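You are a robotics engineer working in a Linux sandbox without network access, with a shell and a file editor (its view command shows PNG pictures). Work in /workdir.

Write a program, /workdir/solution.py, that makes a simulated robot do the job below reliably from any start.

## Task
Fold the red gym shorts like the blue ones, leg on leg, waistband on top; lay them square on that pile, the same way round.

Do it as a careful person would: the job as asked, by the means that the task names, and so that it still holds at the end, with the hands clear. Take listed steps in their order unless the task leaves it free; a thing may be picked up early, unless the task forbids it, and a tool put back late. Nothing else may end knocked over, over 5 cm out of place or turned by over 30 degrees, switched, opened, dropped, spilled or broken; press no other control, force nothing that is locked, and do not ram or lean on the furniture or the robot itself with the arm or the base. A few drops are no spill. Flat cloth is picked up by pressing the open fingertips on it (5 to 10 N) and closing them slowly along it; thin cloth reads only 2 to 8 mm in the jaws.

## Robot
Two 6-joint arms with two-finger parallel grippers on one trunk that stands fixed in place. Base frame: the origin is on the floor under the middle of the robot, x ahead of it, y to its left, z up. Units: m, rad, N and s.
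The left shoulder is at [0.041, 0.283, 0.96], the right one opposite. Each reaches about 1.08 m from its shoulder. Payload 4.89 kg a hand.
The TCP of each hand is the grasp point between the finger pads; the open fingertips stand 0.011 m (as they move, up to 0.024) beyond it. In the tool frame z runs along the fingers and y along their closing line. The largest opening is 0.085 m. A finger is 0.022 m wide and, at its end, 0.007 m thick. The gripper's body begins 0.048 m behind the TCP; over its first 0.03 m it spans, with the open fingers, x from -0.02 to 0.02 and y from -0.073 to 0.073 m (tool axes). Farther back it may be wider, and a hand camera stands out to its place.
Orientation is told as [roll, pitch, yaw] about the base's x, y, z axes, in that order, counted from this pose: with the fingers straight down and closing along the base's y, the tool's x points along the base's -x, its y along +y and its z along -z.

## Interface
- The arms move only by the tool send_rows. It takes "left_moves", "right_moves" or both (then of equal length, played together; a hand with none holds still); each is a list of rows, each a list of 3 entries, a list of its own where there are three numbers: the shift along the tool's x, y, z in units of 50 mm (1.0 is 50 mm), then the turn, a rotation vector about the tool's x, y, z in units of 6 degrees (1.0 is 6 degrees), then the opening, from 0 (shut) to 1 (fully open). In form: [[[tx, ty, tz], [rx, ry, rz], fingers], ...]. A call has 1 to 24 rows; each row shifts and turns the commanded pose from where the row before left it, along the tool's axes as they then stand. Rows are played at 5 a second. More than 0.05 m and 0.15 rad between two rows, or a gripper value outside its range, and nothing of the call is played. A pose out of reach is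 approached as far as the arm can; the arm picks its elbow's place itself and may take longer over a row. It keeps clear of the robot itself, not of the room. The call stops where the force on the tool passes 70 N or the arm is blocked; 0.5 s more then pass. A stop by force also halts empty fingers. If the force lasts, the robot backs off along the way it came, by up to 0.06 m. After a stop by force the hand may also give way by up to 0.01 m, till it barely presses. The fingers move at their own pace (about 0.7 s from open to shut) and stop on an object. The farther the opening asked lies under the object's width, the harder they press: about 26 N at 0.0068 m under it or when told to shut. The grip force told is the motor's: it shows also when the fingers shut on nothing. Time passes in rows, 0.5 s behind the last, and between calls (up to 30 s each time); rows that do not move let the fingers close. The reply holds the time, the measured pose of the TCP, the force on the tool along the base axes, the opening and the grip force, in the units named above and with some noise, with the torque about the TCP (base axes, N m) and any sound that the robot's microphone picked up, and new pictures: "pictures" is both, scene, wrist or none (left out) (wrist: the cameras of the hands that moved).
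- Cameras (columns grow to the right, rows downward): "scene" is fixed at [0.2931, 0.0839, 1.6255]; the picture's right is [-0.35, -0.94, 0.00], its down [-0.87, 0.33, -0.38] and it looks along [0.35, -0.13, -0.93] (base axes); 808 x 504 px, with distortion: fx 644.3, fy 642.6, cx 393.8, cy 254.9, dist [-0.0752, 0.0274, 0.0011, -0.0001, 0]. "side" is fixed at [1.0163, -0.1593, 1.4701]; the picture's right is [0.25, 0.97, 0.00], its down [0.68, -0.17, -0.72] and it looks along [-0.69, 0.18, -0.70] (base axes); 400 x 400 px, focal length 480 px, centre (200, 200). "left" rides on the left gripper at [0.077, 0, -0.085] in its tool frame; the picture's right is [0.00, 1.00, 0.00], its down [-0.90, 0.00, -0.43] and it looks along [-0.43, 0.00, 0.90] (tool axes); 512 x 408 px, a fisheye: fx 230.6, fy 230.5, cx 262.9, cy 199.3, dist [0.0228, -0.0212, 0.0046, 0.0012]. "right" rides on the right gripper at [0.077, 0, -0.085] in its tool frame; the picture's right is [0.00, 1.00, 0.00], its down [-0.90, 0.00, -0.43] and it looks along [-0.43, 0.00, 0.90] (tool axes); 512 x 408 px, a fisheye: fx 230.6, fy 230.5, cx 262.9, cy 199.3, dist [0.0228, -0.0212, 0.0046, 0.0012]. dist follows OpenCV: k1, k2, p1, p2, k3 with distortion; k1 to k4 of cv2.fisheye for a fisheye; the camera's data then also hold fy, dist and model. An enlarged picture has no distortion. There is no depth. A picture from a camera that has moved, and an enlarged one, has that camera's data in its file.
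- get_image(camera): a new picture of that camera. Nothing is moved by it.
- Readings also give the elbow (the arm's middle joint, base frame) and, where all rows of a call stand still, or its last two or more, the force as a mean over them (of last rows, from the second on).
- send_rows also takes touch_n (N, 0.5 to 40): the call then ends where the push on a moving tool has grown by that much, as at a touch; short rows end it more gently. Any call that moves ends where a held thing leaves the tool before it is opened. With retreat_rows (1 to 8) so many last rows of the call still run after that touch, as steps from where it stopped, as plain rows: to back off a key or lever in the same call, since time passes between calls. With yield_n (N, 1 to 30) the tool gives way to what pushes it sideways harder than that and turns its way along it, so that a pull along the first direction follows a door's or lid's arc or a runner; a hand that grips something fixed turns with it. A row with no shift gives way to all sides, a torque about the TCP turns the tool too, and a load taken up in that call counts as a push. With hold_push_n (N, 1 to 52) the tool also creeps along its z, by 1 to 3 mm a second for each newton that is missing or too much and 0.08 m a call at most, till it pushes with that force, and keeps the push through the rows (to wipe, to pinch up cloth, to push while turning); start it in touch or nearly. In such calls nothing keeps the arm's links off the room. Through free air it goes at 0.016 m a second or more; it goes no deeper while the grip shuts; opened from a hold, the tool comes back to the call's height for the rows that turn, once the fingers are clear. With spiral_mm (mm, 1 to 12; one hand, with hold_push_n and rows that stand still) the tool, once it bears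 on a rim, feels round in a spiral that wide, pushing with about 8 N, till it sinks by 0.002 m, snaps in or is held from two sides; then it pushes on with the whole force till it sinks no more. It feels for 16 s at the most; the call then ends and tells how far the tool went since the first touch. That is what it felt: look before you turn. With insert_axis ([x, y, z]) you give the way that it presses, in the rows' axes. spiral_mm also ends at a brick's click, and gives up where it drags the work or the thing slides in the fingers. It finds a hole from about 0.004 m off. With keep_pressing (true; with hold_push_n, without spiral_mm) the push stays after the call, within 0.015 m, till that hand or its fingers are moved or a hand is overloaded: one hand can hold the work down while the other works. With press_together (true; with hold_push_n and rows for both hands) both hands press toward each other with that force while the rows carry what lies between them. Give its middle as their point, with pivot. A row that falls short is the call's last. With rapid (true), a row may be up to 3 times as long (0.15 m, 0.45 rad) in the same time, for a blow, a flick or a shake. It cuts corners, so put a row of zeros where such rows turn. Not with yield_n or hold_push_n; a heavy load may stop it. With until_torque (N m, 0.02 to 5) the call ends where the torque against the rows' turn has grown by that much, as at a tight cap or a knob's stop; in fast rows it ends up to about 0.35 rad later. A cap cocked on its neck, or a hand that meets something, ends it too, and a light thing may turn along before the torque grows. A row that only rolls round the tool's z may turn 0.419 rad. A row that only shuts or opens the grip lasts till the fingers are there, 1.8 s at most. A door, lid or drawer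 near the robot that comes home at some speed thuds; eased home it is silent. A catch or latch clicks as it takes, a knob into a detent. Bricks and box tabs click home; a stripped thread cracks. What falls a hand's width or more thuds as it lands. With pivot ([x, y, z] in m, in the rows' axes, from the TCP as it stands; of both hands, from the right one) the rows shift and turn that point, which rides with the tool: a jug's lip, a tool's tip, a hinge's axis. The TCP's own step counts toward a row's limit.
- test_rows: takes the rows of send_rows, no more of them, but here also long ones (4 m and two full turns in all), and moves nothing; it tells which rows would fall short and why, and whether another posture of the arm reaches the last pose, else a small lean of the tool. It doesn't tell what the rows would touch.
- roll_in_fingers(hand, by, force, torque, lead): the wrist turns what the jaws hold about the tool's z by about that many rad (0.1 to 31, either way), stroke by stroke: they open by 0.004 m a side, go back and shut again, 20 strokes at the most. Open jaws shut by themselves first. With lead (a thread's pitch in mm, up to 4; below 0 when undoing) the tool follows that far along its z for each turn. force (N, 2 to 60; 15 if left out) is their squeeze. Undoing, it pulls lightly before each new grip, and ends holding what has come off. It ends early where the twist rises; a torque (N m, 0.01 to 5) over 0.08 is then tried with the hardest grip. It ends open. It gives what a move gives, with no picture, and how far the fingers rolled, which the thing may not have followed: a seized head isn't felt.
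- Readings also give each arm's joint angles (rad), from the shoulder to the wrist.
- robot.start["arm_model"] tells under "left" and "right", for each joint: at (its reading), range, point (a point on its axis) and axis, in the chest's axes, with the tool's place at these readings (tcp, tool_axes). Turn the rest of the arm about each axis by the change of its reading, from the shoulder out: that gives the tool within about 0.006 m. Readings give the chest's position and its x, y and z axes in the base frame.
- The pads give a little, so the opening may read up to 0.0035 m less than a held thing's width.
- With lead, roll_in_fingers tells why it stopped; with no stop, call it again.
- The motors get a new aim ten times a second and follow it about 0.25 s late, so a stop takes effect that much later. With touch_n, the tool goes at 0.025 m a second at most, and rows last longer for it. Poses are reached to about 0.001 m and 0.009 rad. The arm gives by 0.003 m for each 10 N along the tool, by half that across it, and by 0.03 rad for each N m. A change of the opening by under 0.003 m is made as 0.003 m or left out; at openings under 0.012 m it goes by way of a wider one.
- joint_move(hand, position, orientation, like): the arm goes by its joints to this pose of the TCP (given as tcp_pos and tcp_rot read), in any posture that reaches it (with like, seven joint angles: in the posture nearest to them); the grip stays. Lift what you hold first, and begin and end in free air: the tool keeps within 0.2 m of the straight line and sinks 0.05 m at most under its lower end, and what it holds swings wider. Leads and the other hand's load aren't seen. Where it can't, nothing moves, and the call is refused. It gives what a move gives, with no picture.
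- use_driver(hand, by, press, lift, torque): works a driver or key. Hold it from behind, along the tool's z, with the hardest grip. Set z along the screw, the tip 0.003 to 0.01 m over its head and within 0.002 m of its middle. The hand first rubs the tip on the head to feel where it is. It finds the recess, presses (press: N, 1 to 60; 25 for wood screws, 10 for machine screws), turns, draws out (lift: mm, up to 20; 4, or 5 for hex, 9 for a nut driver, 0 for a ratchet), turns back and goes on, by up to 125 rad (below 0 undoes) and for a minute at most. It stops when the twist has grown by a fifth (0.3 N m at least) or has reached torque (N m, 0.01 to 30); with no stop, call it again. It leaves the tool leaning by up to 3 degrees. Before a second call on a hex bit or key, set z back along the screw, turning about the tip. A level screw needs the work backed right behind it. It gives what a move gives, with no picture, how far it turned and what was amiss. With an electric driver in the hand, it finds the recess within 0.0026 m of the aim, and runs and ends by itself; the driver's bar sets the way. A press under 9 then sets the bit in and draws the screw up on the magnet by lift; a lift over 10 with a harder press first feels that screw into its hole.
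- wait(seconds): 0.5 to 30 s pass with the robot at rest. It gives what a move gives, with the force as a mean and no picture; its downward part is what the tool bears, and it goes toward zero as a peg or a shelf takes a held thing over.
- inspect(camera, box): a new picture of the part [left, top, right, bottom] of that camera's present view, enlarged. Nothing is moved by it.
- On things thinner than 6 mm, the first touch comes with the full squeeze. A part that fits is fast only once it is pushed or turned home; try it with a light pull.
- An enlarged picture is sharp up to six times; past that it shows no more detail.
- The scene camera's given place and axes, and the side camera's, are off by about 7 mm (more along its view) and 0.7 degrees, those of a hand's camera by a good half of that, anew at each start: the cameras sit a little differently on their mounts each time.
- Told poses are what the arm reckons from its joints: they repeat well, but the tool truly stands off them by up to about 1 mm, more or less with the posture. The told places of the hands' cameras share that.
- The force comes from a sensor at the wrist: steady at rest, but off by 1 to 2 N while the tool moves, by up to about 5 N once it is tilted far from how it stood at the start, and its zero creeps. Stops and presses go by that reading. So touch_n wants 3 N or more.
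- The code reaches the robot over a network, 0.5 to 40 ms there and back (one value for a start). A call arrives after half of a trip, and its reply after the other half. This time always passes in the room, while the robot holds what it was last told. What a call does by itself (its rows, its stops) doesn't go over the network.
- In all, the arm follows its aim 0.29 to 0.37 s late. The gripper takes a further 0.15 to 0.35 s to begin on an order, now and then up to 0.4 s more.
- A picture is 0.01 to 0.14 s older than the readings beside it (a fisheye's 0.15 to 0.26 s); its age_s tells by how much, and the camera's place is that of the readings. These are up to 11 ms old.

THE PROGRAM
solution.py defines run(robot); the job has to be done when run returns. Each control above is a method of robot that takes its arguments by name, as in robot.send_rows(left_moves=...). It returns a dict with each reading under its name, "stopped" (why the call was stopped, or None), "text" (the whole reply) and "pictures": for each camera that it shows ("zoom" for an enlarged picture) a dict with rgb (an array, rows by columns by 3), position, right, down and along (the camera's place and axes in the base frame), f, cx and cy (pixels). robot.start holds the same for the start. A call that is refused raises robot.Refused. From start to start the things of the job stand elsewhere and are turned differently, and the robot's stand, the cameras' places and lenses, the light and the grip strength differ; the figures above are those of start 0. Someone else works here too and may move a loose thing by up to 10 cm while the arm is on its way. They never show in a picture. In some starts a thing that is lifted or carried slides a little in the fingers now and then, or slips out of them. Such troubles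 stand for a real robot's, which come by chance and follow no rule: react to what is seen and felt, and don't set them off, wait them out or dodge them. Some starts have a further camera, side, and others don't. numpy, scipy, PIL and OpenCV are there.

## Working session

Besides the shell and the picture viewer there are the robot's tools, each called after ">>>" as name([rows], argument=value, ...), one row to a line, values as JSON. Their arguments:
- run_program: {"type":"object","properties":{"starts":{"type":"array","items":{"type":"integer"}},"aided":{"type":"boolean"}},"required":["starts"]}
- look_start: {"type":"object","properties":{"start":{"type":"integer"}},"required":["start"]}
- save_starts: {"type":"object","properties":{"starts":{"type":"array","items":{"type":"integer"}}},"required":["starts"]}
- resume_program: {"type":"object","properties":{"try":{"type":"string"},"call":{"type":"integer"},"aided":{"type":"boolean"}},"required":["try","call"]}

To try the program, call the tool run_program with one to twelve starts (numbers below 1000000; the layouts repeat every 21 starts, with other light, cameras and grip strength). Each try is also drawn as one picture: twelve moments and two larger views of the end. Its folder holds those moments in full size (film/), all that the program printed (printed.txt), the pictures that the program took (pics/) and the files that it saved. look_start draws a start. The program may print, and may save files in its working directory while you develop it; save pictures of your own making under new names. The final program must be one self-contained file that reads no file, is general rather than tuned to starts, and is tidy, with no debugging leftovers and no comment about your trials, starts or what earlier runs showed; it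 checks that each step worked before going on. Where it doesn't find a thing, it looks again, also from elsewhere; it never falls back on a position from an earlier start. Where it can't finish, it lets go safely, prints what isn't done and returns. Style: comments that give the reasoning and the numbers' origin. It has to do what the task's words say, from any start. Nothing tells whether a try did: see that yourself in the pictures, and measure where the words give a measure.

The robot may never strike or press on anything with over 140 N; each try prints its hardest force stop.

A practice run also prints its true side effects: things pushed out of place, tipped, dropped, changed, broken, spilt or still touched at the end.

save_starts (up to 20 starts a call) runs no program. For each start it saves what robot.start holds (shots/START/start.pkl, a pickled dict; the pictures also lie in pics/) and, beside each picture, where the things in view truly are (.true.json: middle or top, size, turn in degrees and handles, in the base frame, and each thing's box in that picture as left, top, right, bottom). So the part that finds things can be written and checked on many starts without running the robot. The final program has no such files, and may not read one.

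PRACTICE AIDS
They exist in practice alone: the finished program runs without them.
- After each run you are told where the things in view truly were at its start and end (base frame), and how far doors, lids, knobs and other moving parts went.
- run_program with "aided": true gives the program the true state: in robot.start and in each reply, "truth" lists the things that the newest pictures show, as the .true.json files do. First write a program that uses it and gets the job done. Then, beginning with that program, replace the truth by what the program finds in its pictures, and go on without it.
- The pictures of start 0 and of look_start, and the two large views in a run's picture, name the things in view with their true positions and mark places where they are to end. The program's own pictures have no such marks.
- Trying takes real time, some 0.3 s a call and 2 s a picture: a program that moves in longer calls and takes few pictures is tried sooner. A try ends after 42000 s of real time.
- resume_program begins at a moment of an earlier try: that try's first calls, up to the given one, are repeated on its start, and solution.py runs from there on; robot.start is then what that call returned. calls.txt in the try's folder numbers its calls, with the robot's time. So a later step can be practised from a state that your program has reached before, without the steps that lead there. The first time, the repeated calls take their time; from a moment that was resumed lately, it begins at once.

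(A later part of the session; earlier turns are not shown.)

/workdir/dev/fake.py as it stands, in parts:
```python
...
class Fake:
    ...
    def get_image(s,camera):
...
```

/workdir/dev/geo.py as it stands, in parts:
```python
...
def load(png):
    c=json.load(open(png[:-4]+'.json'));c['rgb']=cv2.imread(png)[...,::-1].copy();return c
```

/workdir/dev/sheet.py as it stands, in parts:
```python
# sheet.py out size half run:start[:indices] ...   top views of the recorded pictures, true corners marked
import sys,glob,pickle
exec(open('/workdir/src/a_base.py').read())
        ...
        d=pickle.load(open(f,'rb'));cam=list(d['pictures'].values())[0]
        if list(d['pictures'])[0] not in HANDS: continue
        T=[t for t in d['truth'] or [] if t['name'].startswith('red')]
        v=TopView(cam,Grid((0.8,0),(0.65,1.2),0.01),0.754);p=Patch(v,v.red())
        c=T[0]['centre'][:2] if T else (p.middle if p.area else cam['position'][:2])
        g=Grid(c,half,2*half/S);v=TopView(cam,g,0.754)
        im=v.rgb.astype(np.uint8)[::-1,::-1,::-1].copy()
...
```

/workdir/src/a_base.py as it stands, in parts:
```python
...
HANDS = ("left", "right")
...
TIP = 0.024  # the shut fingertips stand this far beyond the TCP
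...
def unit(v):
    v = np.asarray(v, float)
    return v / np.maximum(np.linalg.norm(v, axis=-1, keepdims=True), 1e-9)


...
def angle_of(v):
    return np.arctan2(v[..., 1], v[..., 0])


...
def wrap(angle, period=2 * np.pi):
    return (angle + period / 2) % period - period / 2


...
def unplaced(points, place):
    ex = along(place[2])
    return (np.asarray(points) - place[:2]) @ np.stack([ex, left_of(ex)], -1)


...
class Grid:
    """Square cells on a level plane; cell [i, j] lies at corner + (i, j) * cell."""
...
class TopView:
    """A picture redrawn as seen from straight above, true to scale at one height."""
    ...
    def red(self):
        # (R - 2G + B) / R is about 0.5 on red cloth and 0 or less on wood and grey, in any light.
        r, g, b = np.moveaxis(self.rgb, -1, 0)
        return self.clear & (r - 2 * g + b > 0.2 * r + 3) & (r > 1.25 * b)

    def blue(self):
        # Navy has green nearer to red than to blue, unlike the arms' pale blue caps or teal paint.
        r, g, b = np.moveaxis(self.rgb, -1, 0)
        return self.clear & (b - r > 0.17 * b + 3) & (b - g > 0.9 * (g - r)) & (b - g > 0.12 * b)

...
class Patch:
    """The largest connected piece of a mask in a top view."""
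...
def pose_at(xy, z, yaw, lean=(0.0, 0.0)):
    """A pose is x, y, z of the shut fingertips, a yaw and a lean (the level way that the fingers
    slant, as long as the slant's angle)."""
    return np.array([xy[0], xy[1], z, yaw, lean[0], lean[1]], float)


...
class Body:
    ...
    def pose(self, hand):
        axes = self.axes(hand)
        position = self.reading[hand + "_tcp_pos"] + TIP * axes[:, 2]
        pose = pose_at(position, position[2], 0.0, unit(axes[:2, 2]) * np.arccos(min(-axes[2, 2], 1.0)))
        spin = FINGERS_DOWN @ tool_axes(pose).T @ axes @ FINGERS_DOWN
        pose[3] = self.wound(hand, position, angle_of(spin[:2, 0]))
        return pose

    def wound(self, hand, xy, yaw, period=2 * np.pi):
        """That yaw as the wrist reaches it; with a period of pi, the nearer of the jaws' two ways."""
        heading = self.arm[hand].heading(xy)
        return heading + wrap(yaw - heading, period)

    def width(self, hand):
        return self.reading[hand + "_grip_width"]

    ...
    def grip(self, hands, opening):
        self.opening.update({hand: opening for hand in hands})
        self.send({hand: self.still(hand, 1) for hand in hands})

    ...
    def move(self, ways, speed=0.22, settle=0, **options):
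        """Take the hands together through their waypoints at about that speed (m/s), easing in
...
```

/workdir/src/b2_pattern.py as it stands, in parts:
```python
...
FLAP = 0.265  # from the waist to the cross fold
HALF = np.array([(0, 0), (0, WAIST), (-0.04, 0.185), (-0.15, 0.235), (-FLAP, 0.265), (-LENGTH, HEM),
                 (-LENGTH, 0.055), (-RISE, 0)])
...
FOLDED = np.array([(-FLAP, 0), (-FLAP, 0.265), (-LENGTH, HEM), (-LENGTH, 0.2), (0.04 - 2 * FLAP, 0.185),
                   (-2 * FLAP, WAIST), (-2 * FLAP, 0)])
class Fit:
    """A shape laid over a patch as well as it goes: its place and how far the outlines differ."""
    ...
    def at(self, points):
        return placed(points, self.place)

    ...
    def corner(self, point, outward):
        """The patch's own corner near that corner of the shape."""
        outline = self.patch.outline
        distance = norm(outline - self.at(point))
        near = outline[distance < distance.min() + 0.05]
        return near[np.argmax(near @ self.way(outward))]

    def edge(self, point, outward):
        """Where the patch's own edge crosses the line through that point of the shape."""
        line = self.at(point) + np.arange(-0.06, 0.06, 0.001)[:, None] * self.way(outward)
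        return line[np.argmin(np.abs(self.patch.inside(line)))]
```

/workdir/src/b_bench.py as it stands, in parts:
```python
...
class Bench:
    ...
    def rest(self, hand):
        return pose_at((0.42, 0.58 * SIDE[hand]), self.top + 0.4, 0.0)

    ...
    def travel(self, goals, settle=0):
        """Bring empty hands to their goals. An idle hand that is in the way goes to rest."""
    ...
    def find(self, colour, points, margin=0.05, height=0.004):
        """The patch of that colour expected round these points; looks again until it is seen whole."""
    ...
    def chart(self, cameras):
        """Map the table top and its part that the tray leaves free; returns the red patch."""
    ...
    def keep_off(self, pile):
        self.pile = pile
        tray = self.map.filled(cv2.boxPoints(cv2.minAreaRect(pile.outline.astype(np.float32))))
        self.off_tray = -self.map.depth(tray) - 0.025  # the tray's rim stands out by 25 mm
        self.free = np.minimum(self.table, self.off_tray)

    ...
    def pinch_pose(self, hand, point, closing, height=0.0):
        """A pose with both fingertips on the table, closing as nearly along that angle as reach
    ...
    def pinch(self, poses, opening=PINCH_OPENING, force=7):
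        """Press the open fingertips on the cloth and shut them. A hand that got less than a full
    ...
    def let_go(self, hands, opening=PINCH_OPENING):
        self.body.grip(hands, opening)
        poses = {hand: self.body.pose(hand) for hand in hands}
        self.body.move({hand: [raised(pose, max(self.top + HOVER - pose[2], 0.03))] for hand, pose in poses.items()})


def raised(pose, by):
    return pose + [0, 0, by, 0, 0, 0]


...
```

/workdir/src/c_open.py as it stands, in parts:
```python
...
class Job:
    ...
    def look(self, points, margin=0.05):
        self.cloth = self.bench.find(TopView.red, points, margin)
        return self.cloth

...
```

View /workdir/pics/a.png

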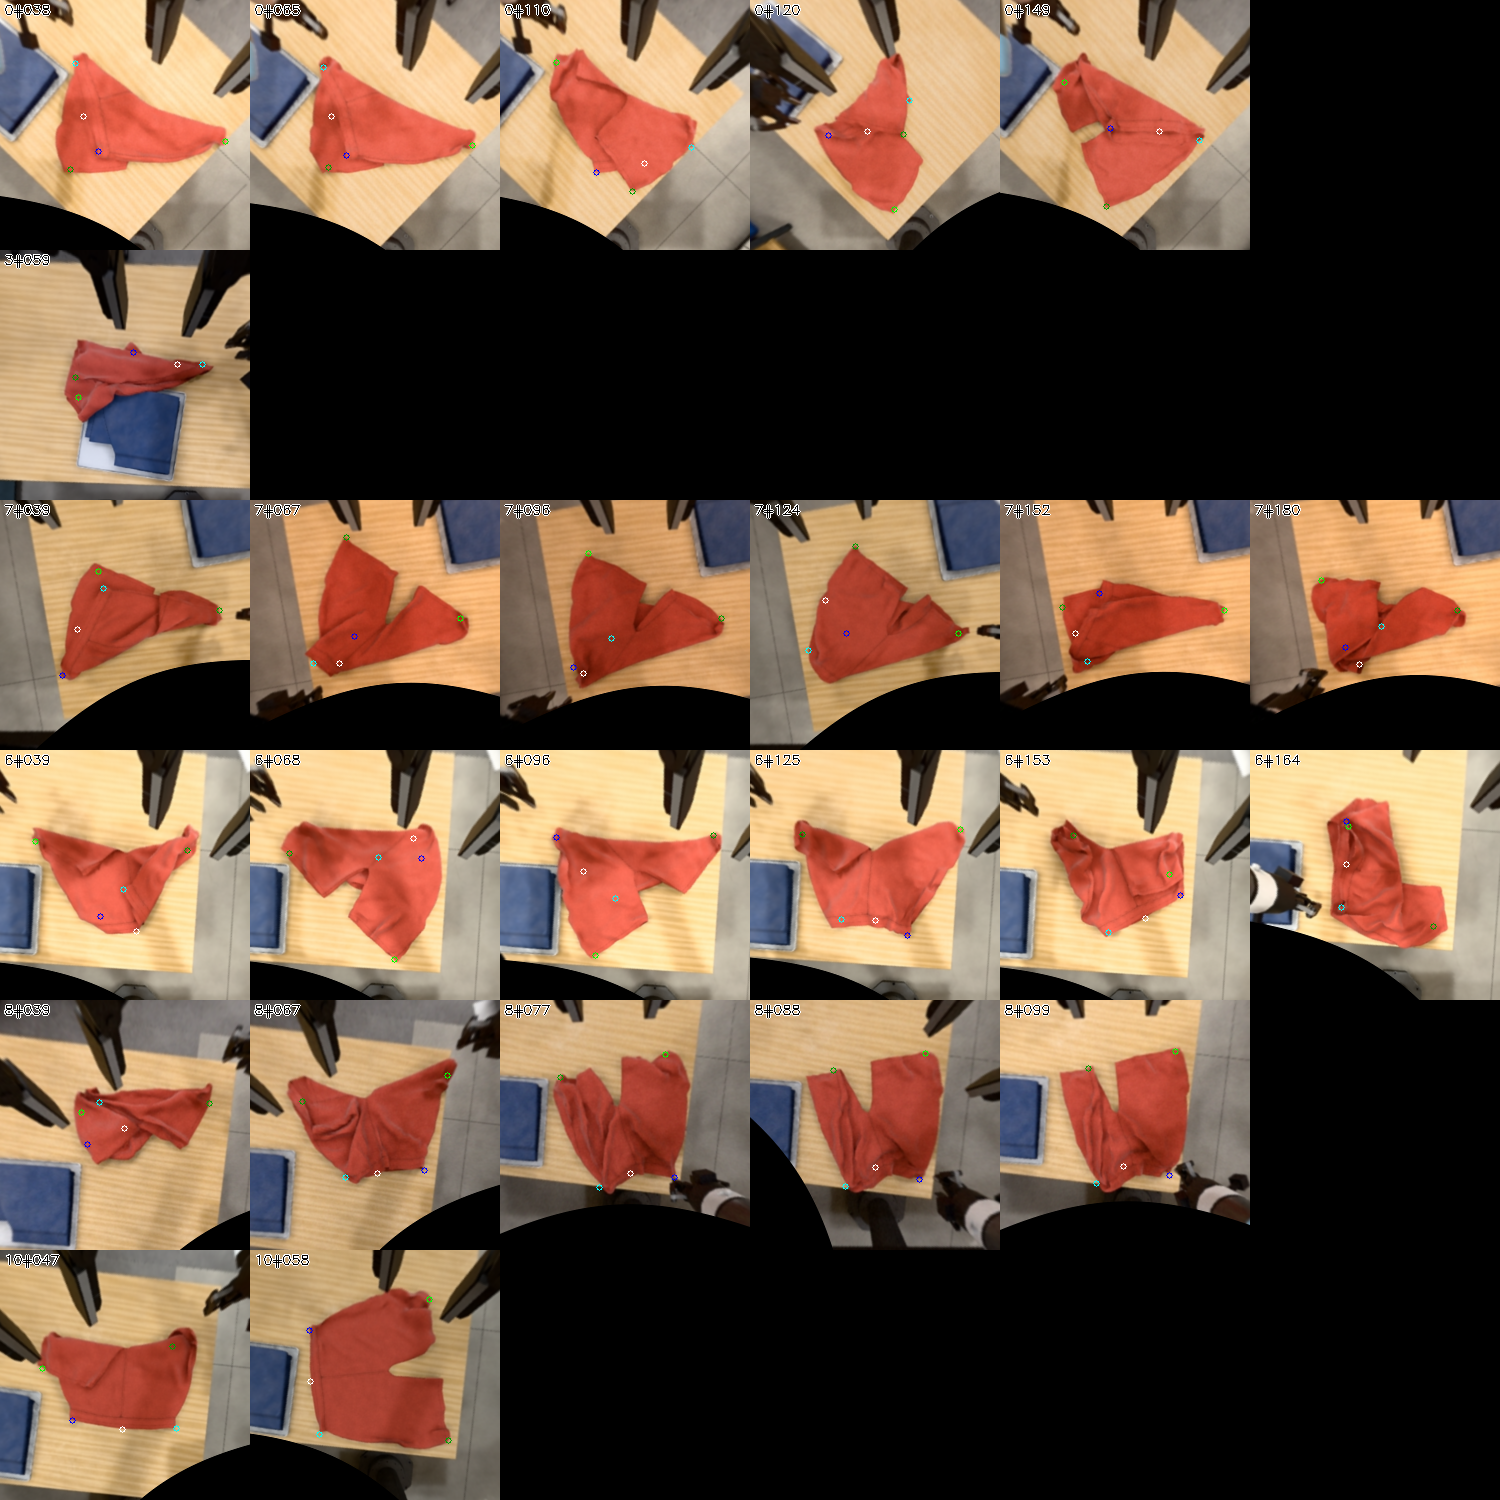

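View /workdir/pics/b.png

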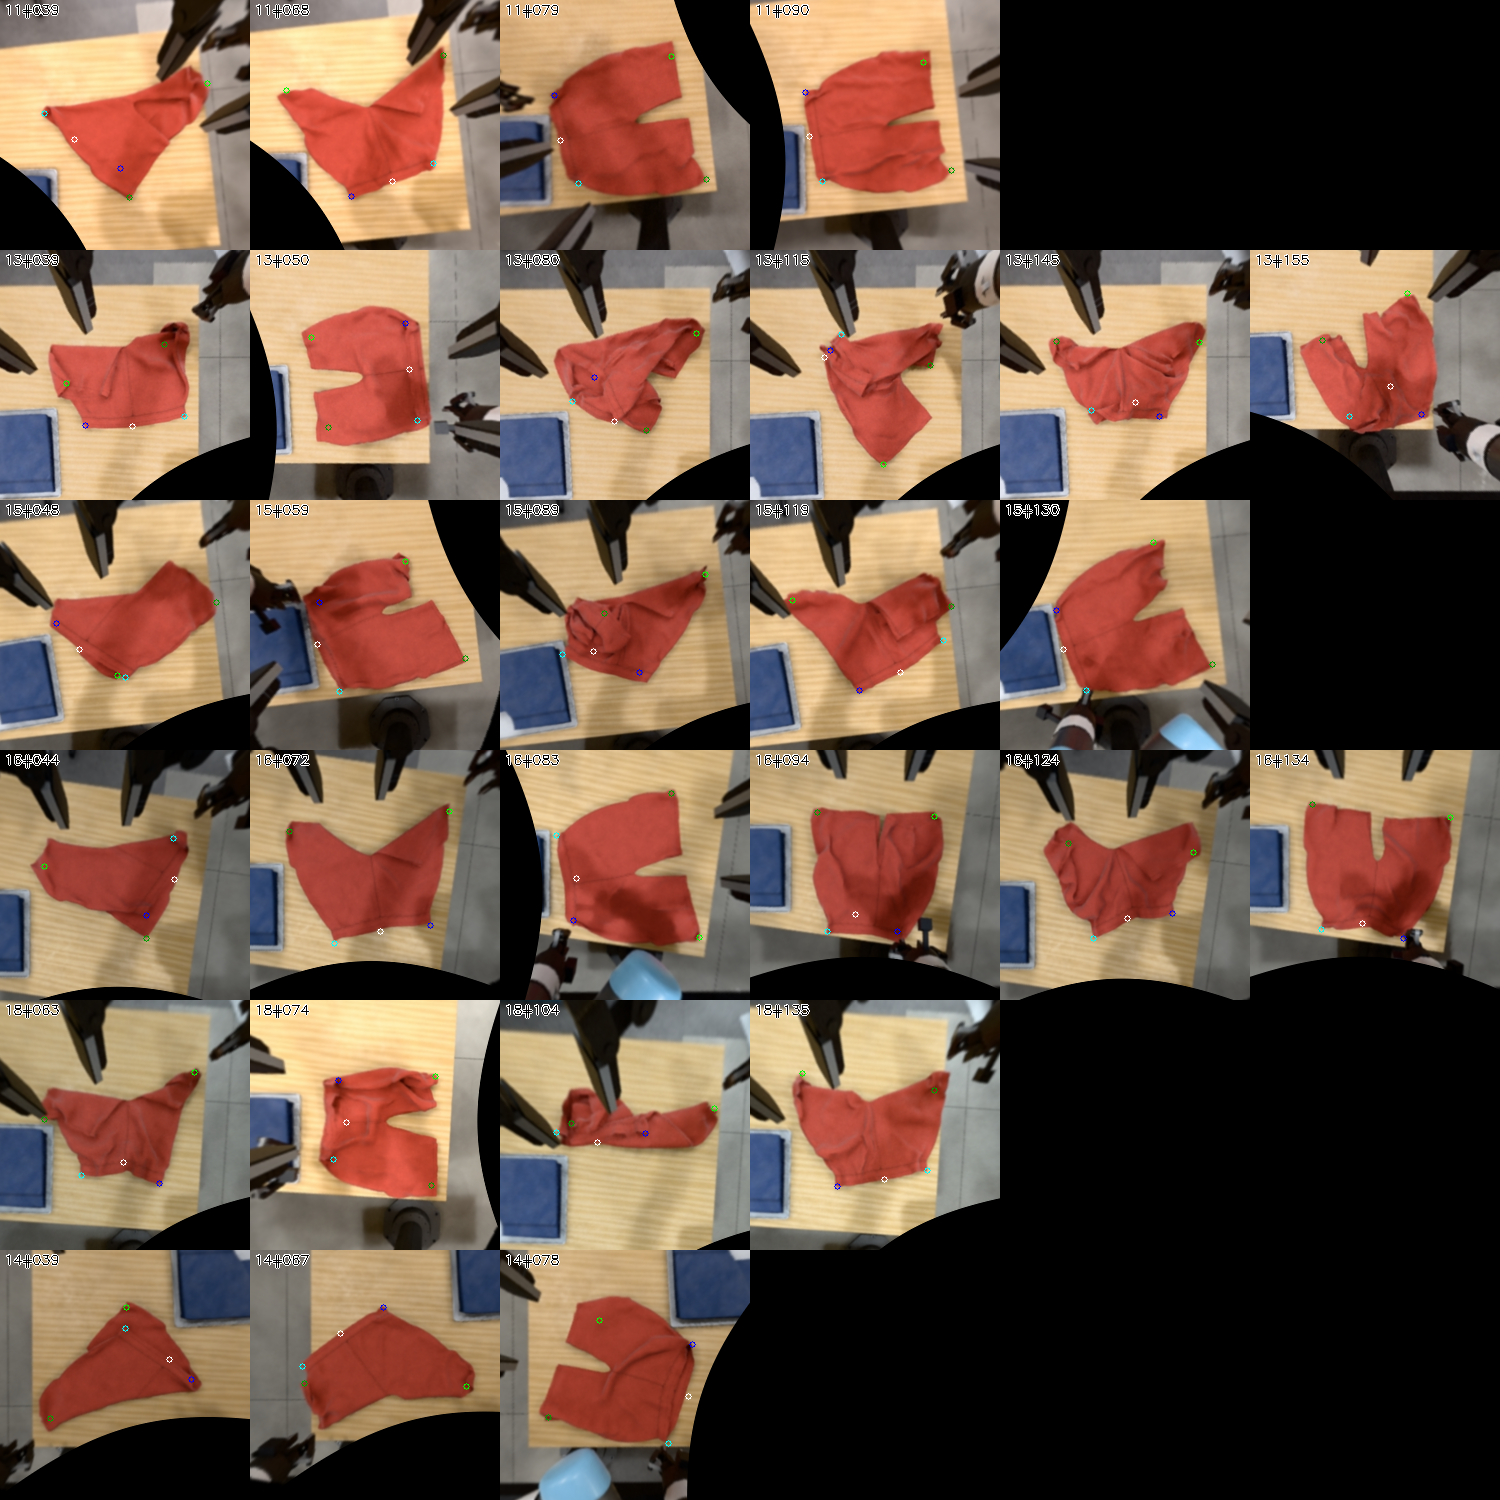

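```bash
cd /workdir && python dev/sheet.py pics/a.png 300 0.4 5 9:10:-13.. 9:11:-12..; grep "RES test\|RES final" runs/009_start1[01]/log.txt | cut -c1-130; grep -h "would meet" runs/009_start*/log.txt | cut -c1-250 | head -3;  grep -h -B1 "would meet" runs/009_start*/log.txt | grep "^#" | awk '{print $4}' | sort | uniq -c
```

```text
runs/009_start10/log.txt:RES test 2 5 w 0.0081 0.0081 z [0.782 0.762 0.756 0.797] 0.768
runs/009_start10/log.txt:RES test 2 0 w 0.0052 0.0048 z [0.781 0.761 0.772 0.813] 0.802
runs/009_start10/log.txt:RES test 2 3 w 0.0056 0.0052 z [0.781 0.761 0.781 0.82 ] 0.796
runs/009_start10/log.txt:RES test 4 6 w 0.0104 0.0081 z [0.781 0.761 0.808 0.808] 0.856
runs/009_start10/log.txt:RES test 4 4 w 0.0104 0.0096 z [0.781 0.761 0.828 0.794] 0.861
runs/009_start10/log.txt:RES final [-0.01329651 -0.07821429 -0.03344523] 0.02924394931658705 0.09290851464387388
runs/009_start11/log.txt:RES test 2 6 w 0.0112 0.0092 z [0.765 0.757 0.803 0.829] 0.824
runs/009_start11/log.txt:RES test 2 1 w 0.0072 0.0072 z [0.766 0.762 0.765 0.835] 0.809
runs/009_start11/log.txt:RES test 2 3 missed
runs/009_start11/log.txt:RES test 2 4 w 0.0016 0.0016 z [0.766 0.761 0.764 0.834] 0.796
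runs/009_start11/log.txt:RES test 4 7 w 0.0088 0.0072 z [0.763 0.762 0.762 0.801] 0.78
runs/009_start11/log.txt:RES test 4 3 w 0.0052 0.0048 z [0.763 0.761 0.761 0.827] 0.771
runs/009_start11/log.txt:RES final [-0.02861226 -0.07397546 -0.0286608 ] 0.022550015703875485 0.11205320255998745
    EXTRA ['left hand out of reach, approached as far as the arm can: row 10 (row 10: the arm would meet the other arm; short by 0.019 m and 0.0 rad)']
    EXTRA ['left hand out of reach, approached as far as the arm can: row 15 (row 15: the arm would meet the other arm; short by 0.035 m and 0.087 rad)']
    EXTRA ['left hand out of reach, approached as far as the arm can: row 8 (row 8: the arm would meet the other arm; short by 0.025 m and 0.017 rad)']
     12 spread_by_hems>trail>carry>carry
      2 spread_by_hems>trail>let_go
      2 turn_over>carry>carry
      2 turn_over>let_go
```

View /workdir/pics/a.png

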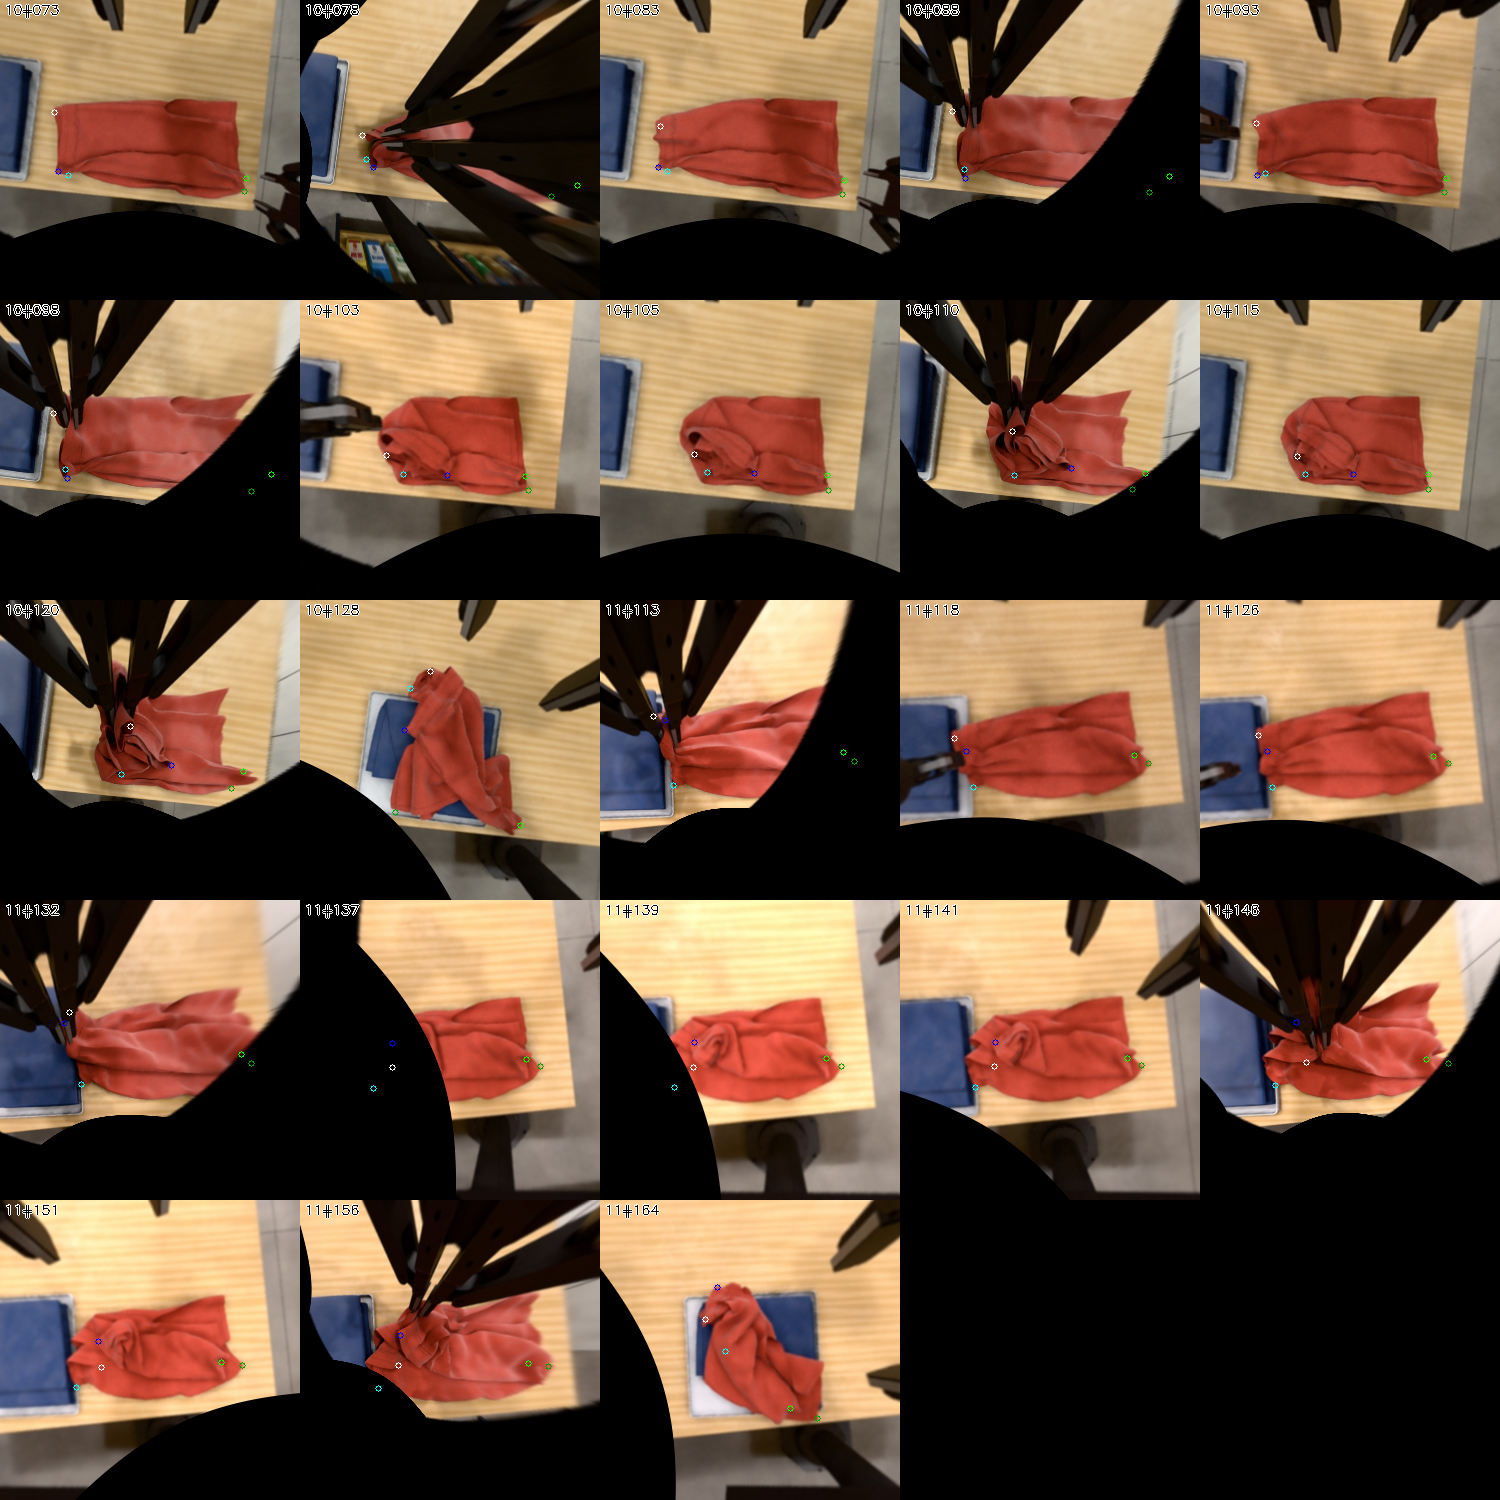

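```bash
cd /workdir && pip list 2>/dev/null | head -40; cat > solution.py <<'E'
import time,os
def run(robot):
    print(os.getcwd(),time.strftime('%T'));time.sleep(8);print(time.strftime('%T'),sorted(robot.start))
E
python - <<'E'
import pickle,glob,cv2,numpy as np
ims=[]
for k in (10,11,16,13,15,8,14):
    for f in sorted(glob.glob(f'/workdir/runs/009_start{k}/my/[0-9]*.pkl')):
        d=pickle.load(open(f,'rb'));n=list(d['pictures'])[0]
        if n in('side','scene') and ('waist' in d['stack'] or 'spread' not in d['stack']):
            im=d['pictures'][n]['rgb'][...,::-1];im=cv2.resize(im,(375,300)).copy();cv2.putText(im,f'{k}#{f[-7:-4]}',(4,14),0,.5,(0,0,0));ims.append(im)
ims=ims[:12];ims+=[ims[0]*0]*(12-len(ims))
cv2.imwrite('/workdir/pics/a.png',np.vstack([np.hstack(ims[i:i+4]) for i in (0,4,8)]))
E
```

```text
(no output)
```

>>> resume_program(try="009_start10", call=2)

```text
start 10: the program ran to its end; ended at 2 s after 0 calls; force stops 0; side effects: none; picture: runs/010_start10/film.png
truly, at the start (base frame, m): red gym shorts middle [0.658, -0.013, 0.782], its own corners (two of the hem, then the upper outer ends) [[0.697, -0.032, 0.751], [0.721, 0.09, 0.751], [0.619, 0.119, 0.756], [0.561, 0.002, 0.752]], the middle of its top edge [0.651, 0.067, 0.751], 19% lying open
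truly, at the end (base frame, m): red gym shorts middle [0.658, -0.013, 0.782], its own corners (two of the hem, then the upper outer ends) [[0.697, -0.032, 0.751], [0.721, 0.09, 0.751], [0.619, 0.119, 0.756], [0.561, 0.002, 0.752]], the middle of its top edge [0.651, 0.067, 0.751], 19% lying open
/workdir/runs/010_start10 23:47:43
23:47:51 ['arm_model', 'chest axes', 'chest position', 'left_contact_force', 'left_elbow', 'left_grip_force', 'left_grip_width', 'left_joint angles', 'left_moment', 'left_tcp_pos', 'left_tcp_rot', 'pictures', 'right_contact_force', 'right_elbow', 'right_grip_force', 'right_grip_width', 'right_joint angles', 'right_moment', 'right_tcp_pos', 'right_tcp_rot', 'stopped', 't', 'taken', 'text']
```

>>> resume_program(try="009_start11", call=2)

```text
start 11: the program ran to its end; ended at 2 s after 0 calls; force stops 0; side effects: none; picture: runs/011_start11/film.png
truly, at the start (base frame, m): red gym shorts middle [0.66, 0.005, 0.782], its own corners (two of the hem, then the upper outer ends) [[0.704, 0.003, 0.751], [0.676, 0.123, 0.751], [0.571, 0.11, 0.756], [0.566, -0.021, 0.752]], the middle of its top edge [0.622, 0.074, 0.751], 18% lying open; folded blue shorts middle [0.513, 0.535, 0.778], turned 92.0 degrees; folded blue shorts middle [0.524, 0.535, 0.762], turned 90.0 degrees
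truly, at the end (base frame, m): red gym shorts middle [0.66, 0.005, 0.782], its own corners (two of the hem, then the upper outer ends) [[0.704, 0.003, 0.751], [0.676, 0.123, 0.751], [0.571, 0.11, 0.756], [0.566, -0.021, 0.752]], the middle of its top edge [0.622, 0.074, 0.751], 18% lying open
/workdir/runs/011_start11 23:48:23
23:48:31 ['arm_model', 'chest axes', 'chest position', 'left_contact_force', 'left_elbow', 'left_grip_force', 'left_grip_width', 'left_joint angles', 'left_moment', 'left_tcp_pos', 'left_tcp_rot', 'pictures', 'right_contact_force', 'right_elbow', 'right_grip_force', 'right_grip_width', 'right_joint angles', 'right_moment', 'right_tcp_pos', 'right_tcp_rot', 'stopped', 't', 'taken', 'text']
```

View /workdir/pics/a.png

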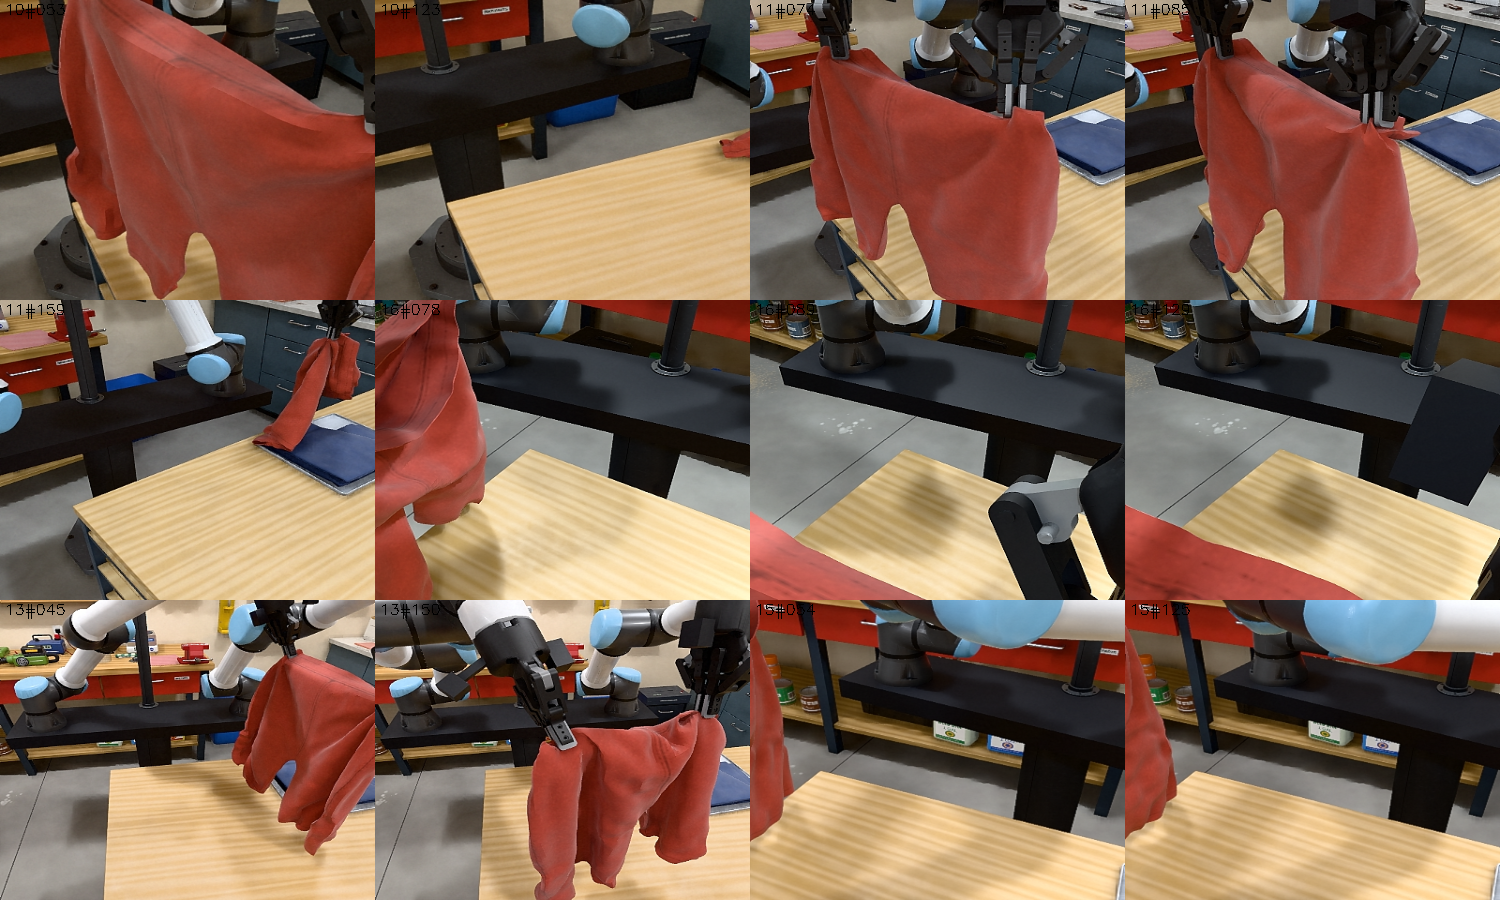

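```bash
cd /workdir && sed -n '57,59p;72,74p' runs/009_start10/calls.txt | cut -c1-120; grep "^#73\|^#72\|^#58\|^pile\|^#6 " runs/009_start10/log.txt | cut -c1-200; grep -A3 "^#73" runs/009_start10/log.txt | grep "RES fit"
cat > dev/res.py <<'E'

def T(robot): return np.array(robot.T['own_corners'])
def resumed(robot,src):
    d=f'/workdir/runs/{src}/my/';now=robot.start
    robot.start=pickle.load(open(d+'start.pkl','rb'));j=Job(robot);b=j.bench;robot.start=now;j.body.reading=now
    import re
    b.top=float(re.search(r'[lr]\[[^,]*,[^,]*, ([\d.]*)\]',[l for l in open(d+'../log.txt') if 'feel_table' in l and 'touch_n' in l][0]).group(1))-TIP+0.002
    P=lambda n:list(pickle.load(open(d+f'{n:03d}.pkl','rb'))['pictures'].values())[0]
    b.chart([P(2),P(3)])
    v=TopView(P(9),Grid(b.pile.middle,0.35,0.002),b.top+0.034);pile=Patch(v,v.blue());j.goal=Fit(pile,FOLDED);b.keep_off(pile)
    for h in HANDS: j.body.opening[h]=now[h+'_grip_width'] if now[h+'_grip_width']>0.015 else 0.0
    def seen(n,src2=src):
        c=list(pickle.load(open(f'/workdir/runs/{src2}/my/{n:03d}.pkl','rb'))['pictures'].values())[0]
        v=TopView(c,Grid(c['position'][:2],0.7,0.002),b.top+0.004);j.cloth=Patch(v,v.red());return j.cloth
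    print('top',b.top)
    return j,b,j.body,seen
def shorter(w): return 0.057-np.sqrt(0.057**2-(w/2-0.006)**2)
E
cat > dev/x1.py <<'E'

def main(robot):
    j,b,body,seen=resumed(robot,'009_start10');fit=Fit(seen(73),HALF);print(fit.place)
    h='left'
    def stroke(a,c,z,w):
        yaw=body.wound(h,a,angle_of(c-a),np.pi);body.opening[h]=w;z=b.top+z-shorter(w)
        b.travel({h:pose_at(a,b.top+0.05,yaw)})
        body.move({h:[pose_at(a,z,yaw)]},speed=0.15)
        body.move({h:[pose_at(c,z,yaw),pose_at(c+0.02*unit(c-a),z+0.05,yaw)]},speed=0.1)
    b.travel({'right':b.rest('right')})
    stroke(fit.at((-0.22,0.15)),fit.at((-0.2,0.3)),0.0055,0.07)
    j.look(j.cloth.outline,0.03);fit=Fit(j.cloth,HALF,fit.place)
    b.travel({'right':b.rest('right')})
    x=fit.way((1,0));e=fit.edge((0,0.09),(1,0))
    ok=b.pinch({h:b.pinch_pose(h,e-0.026*x,angle_of(x),0.002)});print('RES',ok,body.width(h))
    s=body.pose(h);end=pose_at(e-(2*FLAP-0.046)*x,b.top+0.012,s[3])
    way=[raised(s+(1-np.cos(a))/2*(end-s),0.19*np.sin(a)) for a in np.linspace(0,np.pi,13)[1:]]
    body.move({h:way[:6]},speed=0.2);robot.get_image(camera='side')
    body.move({h:way[6:]},speed=0.2);robot.get_image(camera='side')
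    body.grip([h],0.03);robot.get_image(camera='side')
    body.move({h:[pose_at(end,b.top+0.005,s[3]),pose_at(end[:2]-0.08*x,b.top+0.005,s[3]),pose_at(end[:2]-0.1*x,b.top+0.06,s[3])]},speed=0.08)
    j.look(fit.at(FOLDED),0.03);fit=Fit(j.cloth,FOLDED,fit.place);print('RES fit',fit.mean,fit.worst)
    b.travel({'right':b.rest('right')})
    c=fit.corner((-FLAP,0),(1,-1));D=unit((0.115,-0.14));d=fit.way(D)
    ok=b.pinch({h:b.pinch_pose(h,c-0.04*d,angle_of(d),0.006)},0.05);print('RES',ok,body.width(h))
    p=body.pose(h);own=unplaced(p[:2],fit.place);end=j.goal.at(own);fw=j.goal.way(D)
    yaw=p[3]+wrap(j.goal.place[2]-fit.place[2]);yaw=body.wound(h,end,yaw);z=b.top+0.036
    body.move({h:[pose_at(p[:2]-0.05*d,b.top+0.12,p[3]),pose_at(p[:2]-0.2*d,z+0.36,p[3])]},speed=0.2,settle=2);robot.get_image(camera='side')
    body.move({h:[pose_at(end-0.33*fw,z+0.36,yaw)]},speed=0.2,settle=2);robot.get_image(camera='scene')
    body.move({h:[pose_at(end-0.3*fw,z+0.29,yaw),pose_at(end-0.06*fw,z+0.04,yaw),pose_at(end-0.02*fw,z+0.012,yaw)]},speed=0.15)
    b.let_go([h],0.05)
    j.cloth=b.find(TopView.red,j.goal.at(FOLDED),0.05,0.042)
    fit=Fit(j.cloth,FOLDED,j.goal.place);print('RES final',fit.place-j.goal.place,fit.mean,fit.worst)
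E
cat > buildr.sh <<'E'
#!/bin/sh
cat src/a_base.py src/b_bench.py src/b2_pattern.py src/c_open.py dev/rec.py dev/res.py dev/$1.py > solution.py
E
chmod +x buildr.sh; ./buildr.sh x1
python - <<'E'
import sys,os,pickle;sys.path.insert(0,'/workdir/dev')
from fake import Fake
os.chdir('/tmp/fk');G={};exec(compile(open('/workdir/solution.py').read(),'solution.py','exec'),G);G['run'](Fake(8,G));os.system("grep -v '^#\\|TRUE' log.txt; grep '^#.* t=' log.txt|tail -1|cut -c1-40")
E
python - <<'E'
p='/workdir/dev/sheet.py'
s=open(p).read()
s=s.replace("if list(d['pictures'])[0] not in HANDS: continue","""if list(d['pictures'])[0] not in HANDS:
            if 'ALL' in os.environ:
                im=cam['rgb'][...,::-1];k=S/max(im.shape);im=cv2.resize(im,None,fx=k,fy=k,interpolation=cv2.INTER_AREA);im=np.pad(im,((0,S-im.shape[0]),(0,S-im.shape[1]),(0,0)))
                cv2.putText(im,a[1]+'#'+f[-7:-4],(4,14),0,0.45,(255,255,255),1);ims.append(im)
            continue""").replace("import sys,","import os,sys,")
open(p,'w').write(s)
E
```

```text
57 141.1 s send_rows
58 141.1 s get_image
59 143.5 s send_rows
72 172.3 s send_rows
73 172.3 s get_image
74 174.4 s send_rows
#6 t=9.0 w=9 survey>feel_table n=5 {'touch_n': 5} l[0.838, 0.16, 0.772] F[-0.3, -0.5, 2.2] M[0.07, -0.01, 0.01] w0.0404 STOP stopped in row 3 (left hand): the force on the tool changed by as much as w
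pile 1 [ 1.03649418  0.40331999 -0.11930942] 0.0032702548532838097 0.011539133078223282
#58 get_image spread_by_waist>spread>look>find>view>picture {'camera': 'left'}
#72 t=172.3 w=2892 fold_legs>look>find>view>travel n=9 {'rapid': True} l[0.662, 0.114, 1.094] F[0.3, -0.3, -0.3] M[0.07, 0.02, 0.0] w0.0404 
#73 get_image fold_legs>look>find>view>picture {'camera': 'left'}
RES fit [0.674 0.361 1.697] 0.0069 0.0263
top 0.75
[0.67413545 0.35977429 1.69558866]
Traceback (most recent call last):
  File "solution.py", line 889, in run
    try: main(Rec(robot))
         ~~~~^^^^^^^^^^^^
  File "solution.py", line 919, in main
    b.travel({'right':b.rest('right')})
    ~~~~~~~~^^^^^^^^^^^^^^^^^^^^^^^^^^^
  File "solution.py", line 390, in travel
    self.body.move(ways, speed=0.45, settle=settle)
    ~~~~~~~~~~~~~~^^^^^^^^^^^^^^^^^^^^^^^^^^^^^^^^^
  File "solution.py", line 334, in move
    stopped = self.send({hand: r[first:first + 24] for hand, r in rows.items()}, **options)
  File "solution.py", line 288, in send
    self.reading = self.robot.send_rows(**{hand + "_moves": r for hand, r in rows.items()}, **options)
                   ~~~~~~~~~~~~~~~~~~~~^^^^^^^^^^^^^^^^^^^^^^^^^^^^^^^^^^^^^^^^^^^^^^^^^^^^^^^^^^^^^^^
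  File "solution.py", line 872, in f
    o=getattr(s.r,name)(**k); s.note(o)
  File "/workdir/dev/fake.py", line 27, in send_rows
    assert np.linalg.norm(t)<=.05*m and np.linalg.norm(r)<=.15*m and 0<=g<=1,(t,r,g)
           ^^^^^^^^^^^^^^^^^^^^^^^^^^^^^^^^^^^^^^^^^^^^^^^^^^^^^^^^^^^^^^^^^
AssertionError: (array([ 0.02269132, -0.0325814 ,  0.01585006]), array([ 2.14910566e-18,  1.17441860e-02, -2.25914879e-17]), 1.0011764705882351)
CRASH ert np.linalg.norm(t)<=.05*m and np.linalg.norm(r)<=.15*m and 0<=g<=1,(t,r,g)
           ^^^^^^^^^^^^^^^^^^^^^^^^^^^^^^^^^^^^^^^^^^^^^^^^^^^^^^^^^^^^^^^^^
AssertionError: (array([ 0.02269132, -0.0325814 ,  0.01585006]), array([ 2.14910566e-18,  1.17441860e-02, -2.25914879e-17]), 1.0011764705882351)
```

```bash
cd /workdir && sed -i "s/j.body.opening\[h\]=now\[h+'_grip_width'\] if/j.body.opening[h]=min(now[h+'_grip_width'],.085) if/" dev/res.py; cat > dev/try.py <<'E'
import sys,os,pickle;sys.path.insert(0,'/workdir/dev')
from fake import Fake
os.makedirs('/tmp/fk',exist_ok=True);os.chdir('/tmp/fk');G={};exec(compile(open('/workdir/solution.py').read(),'solution.py','exec'),G);G['run'](Fake(8,G));os.system("grep -v '^#\\|TRUE' log.txt|tail -12|cut -c1-200; grep '^#.* t=' log.txt|tail -1|cut -c1-40")
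E
./buildr.sh x1; python dev/try.py
```

```text
  File "solution.py", line 889, in run
    try: main(Rec(robot))
         ~~~~^^^^^^^^^^^^
  File "solution.py", line 927, in main
    body.move({h:way[:6]},speed=0.2);robot.get_image(camera='side')
                                     ~~~~~~~~~~~~~~~^^^^^^^^^^^^^^^
  File "solution.py", line 872, in f
    o=getattr(s.r,name)(**k); s.note(o)
  File "/workdir/dev/fake.py", line 37, in get_image
    h=camera;c=dict(s.start['pictures'][h])
                    ~~~~~~~~~~~~~~~~~~~^^^
KeyError: 'side'
#11 t=18.2 w=0  n=10  l[0.683, 0.059, 0.
CRASH                                    ~~~~~~~~~~~~~~~^^^^^^^^^^^^^^^
  File "solution.py", line 872, in f
    o=getattr(s.r,name)(**k); s.note(o)
  File "/workdir/dev/fake.py", line 37, in get_image
    h=camera;c=dict(s.start['pictures'][h])
                    ~~~~~~~~~~~~~~~~~~~^^^
KeyError: 'side'
```

```bash
cd /workdir && sed -i "s/        h=camera;c=dict(s.start/        if camera not in s.p: return s.reply()\n        h=camera;c=dict(s.start/" dev/fake.py; python dev/try.py
```

```text
top 0.75
[0.67413545 0.35977429 1.69558866]
RES True 0.003
RES fit 0.023628083301053468 0.07280250413306798
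RES True 0.003
RES final [-0.06498098 -0.0871696   0.98133065] 0.03211600186196388 0.08059638331488198
#41 t=68.0 w=1 find>view>travel n=9 {'ra
```

>>> resume_program(try="009_start10", call=73, aided=true)

```text
start 10: the program ran to its end; ended at 240 s after 41 calls; force stops 0; side effects: gym shorts on the floor; picture: runs/012_start10/film.png
truly, at the start (base frame, m): red gym shorts middle [0.658, -0.013, 0.782], its own corners (two of the hem, then the upper outer ends) [[0.697, -0.032, 0.751], [0.721, 0.09, 0.751], [0.619, 0.119, 0.756], [0.561, 0.002, 0.752]], the middle of its top edge [0.651, 0.067, 0.751], 19% lying open
truly, at the end (base frame, m): red gym shorts middle [0.354, 0.702, 0.019], its own corners (two of the hem, then the upper outer ends) [[0.191, 0.717, 0.002], [0.194, 0.657, 0.013], [0.344, 0.749, 0.034], [0.452, 0.586, 0.001]], the middle of its top edge [0.326, 0.621, 0.019], 26% lying open
CRASH h=b.find(TopView.red,j.goal.at(FOLDED),0.05,0.042)
            ~~~~~~^^^^^^^^^^^^^^^^^^^^^^^^^^^^^^^^^^^^^^^^^^
  File "solution.py", line 446, in find
    raise Failed(f"the {colour.__name__} shorts are not to be seen on the table")
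<run_path>.Failed: the red shorts are not to be seen on the table
```

```bash
cd /workdir; grep -v TRUE runs/012_start10/log.txt | cut -c1-150 | grep -v "get_image\|travel"; ALL=1 python dev/sheet.py pics/a.png 400 0.3 4 12:10
```

```text
top 0.75
[0.67413545 0.35977429 1.69558866]
#3 t=178.0 w=10 stroke n=4  l[0.553, 0.123, 0.772] F[0.7, 0.3, 3.0] M[-0.03, 0.04, 0.01] w0.0709 
#4 t=181.1 w=52 stroke n=12  l[0.382, 0.124, 0.821] F[0.5, -0.4, -0.2] M[0.05, 0.06, -0.01] w0.0705 
#11 t=190.5 w=76 pinch n=6  l[0.504, 0.337, 0.784] F[0.9, -0.1, 0.8] M[0.03, 0.12, 0.03] w0.0404 
#12 t=193.0 w=104 pinch n=5 {'hold_push_n': 7} l[0.505, 0.337, 0.78] F[0.7, -0.8, 7.9] M[-0.07, -0.06, -0.01] w0.0032 
RES True 0.0032
#13 t=195.7 w=126  n=10  l[0.552, 0.113, 0.97] F[0.3, 0.7, -0.8] M[-0.07, 0.07, -0.01] w0.0032 
#15 t=198.4 w=152  n=10  l[0.6, -0.11, 0.786] F[0.7, 0.3, 1.7] M[0.02, 0.12, -0.03] w0.0032 
#17 t=199.9 w=179 grip n=1  l[0.6, -0.11, 0.786] F[0.8, -0.3, 0.3] M[0.02, 0.12, -0.01] w0.03 
#19 t=202.8 w=227  n=11  l[0.62, -0.209, 0.834] F[0.5, 0.0, -0.8] M[-0.01, 0.04, 0.0] w0.03 
RES fit 0.01140938970781786 0.04363982766182445
#24 t=210.2 w=246 pinch n=6  l[0.612, 0.072, 0.788] F[0.8, -0.2, 0.7] M[0.08, 0.08, 0.03] w0.0501 
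#25 t=216.7 w=384 pinch n=5 {'hold_push_n': 7} l[0.612, 0.072, 0.783] F[-0.5, -1.5, 7.3] M[0.01, 0.12, 0.0] w0.006 
RES True 0.006
#26 t=220.4 w=449  n=15  l[0.482, -0.08, 1.168] F[0.9, -0.2, -2.5] M[0.06, 0.1, 0.01] w0.0044 
#28 t=225.2 w=519  n=24  l[0.546, 0.655, 1.168] F[0.6, -0.1, -2.6] M[0.02, 0.07, 0.07] w0.0044 
    EXTRA ['left hand out of reach, approached as far as the arm can: row 20 (row 20: joint 6 at its end (1 is at the shoulder); short by 0.021 m and 
#29 t=226.0 w=532  n=1  l[0.546, 0.654, 1.169] F[0.1, -0.5, -2.5] M[0.06, -0.01, 0.06] w0.0044 
#31 t=227.0 w=546  n=19  l[0.549, 0.657, 1.163] F[0.3, 0.1, -2.7] M[0.01, 0.02, 0.06] w0.0044 
    EXTRA ['left hand out of reach, approached as far as the arm can: row 1 (row 1: joint 6 at its end (1 is at the shoulder); short by 0.008 m and 0.
#32 t=228.7 w=577 let_go>grip n=1  l[0.549, 0.657, 1.163] F[0.4, -0.1, 0.1] M[0.04, 0.04, 0.0] w0.0501 
#33 t=230.0 w=600 let_go n=3  l[0.549, 0.658, 1.193] F[0.6, 0.6, -0.7] M[-0.07, 0.07, -0.01] w0.0501 
Traceback (most recent call last):
  File "solution.py", line 889, in run
    try: main(Rec(robot))
         ~~~~^^^^^^^^^^^^
  File "solution.py", line 941, in main
    j.cloth=b.find(TopView.red,j.goal.at(FOLDED),0.05,0.042)
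            ~~~~~~^^^^^^^^^^^^^^^^^^^^^^^^^^^^^^^^^^^^^^^^^^
  File "solution.py", line 446, in find
    raise Failed(f"the {colour.__name__} shorts are not to be seen on the table")
<run_path>.Failed: the red shorts are not to be seen on the table
```

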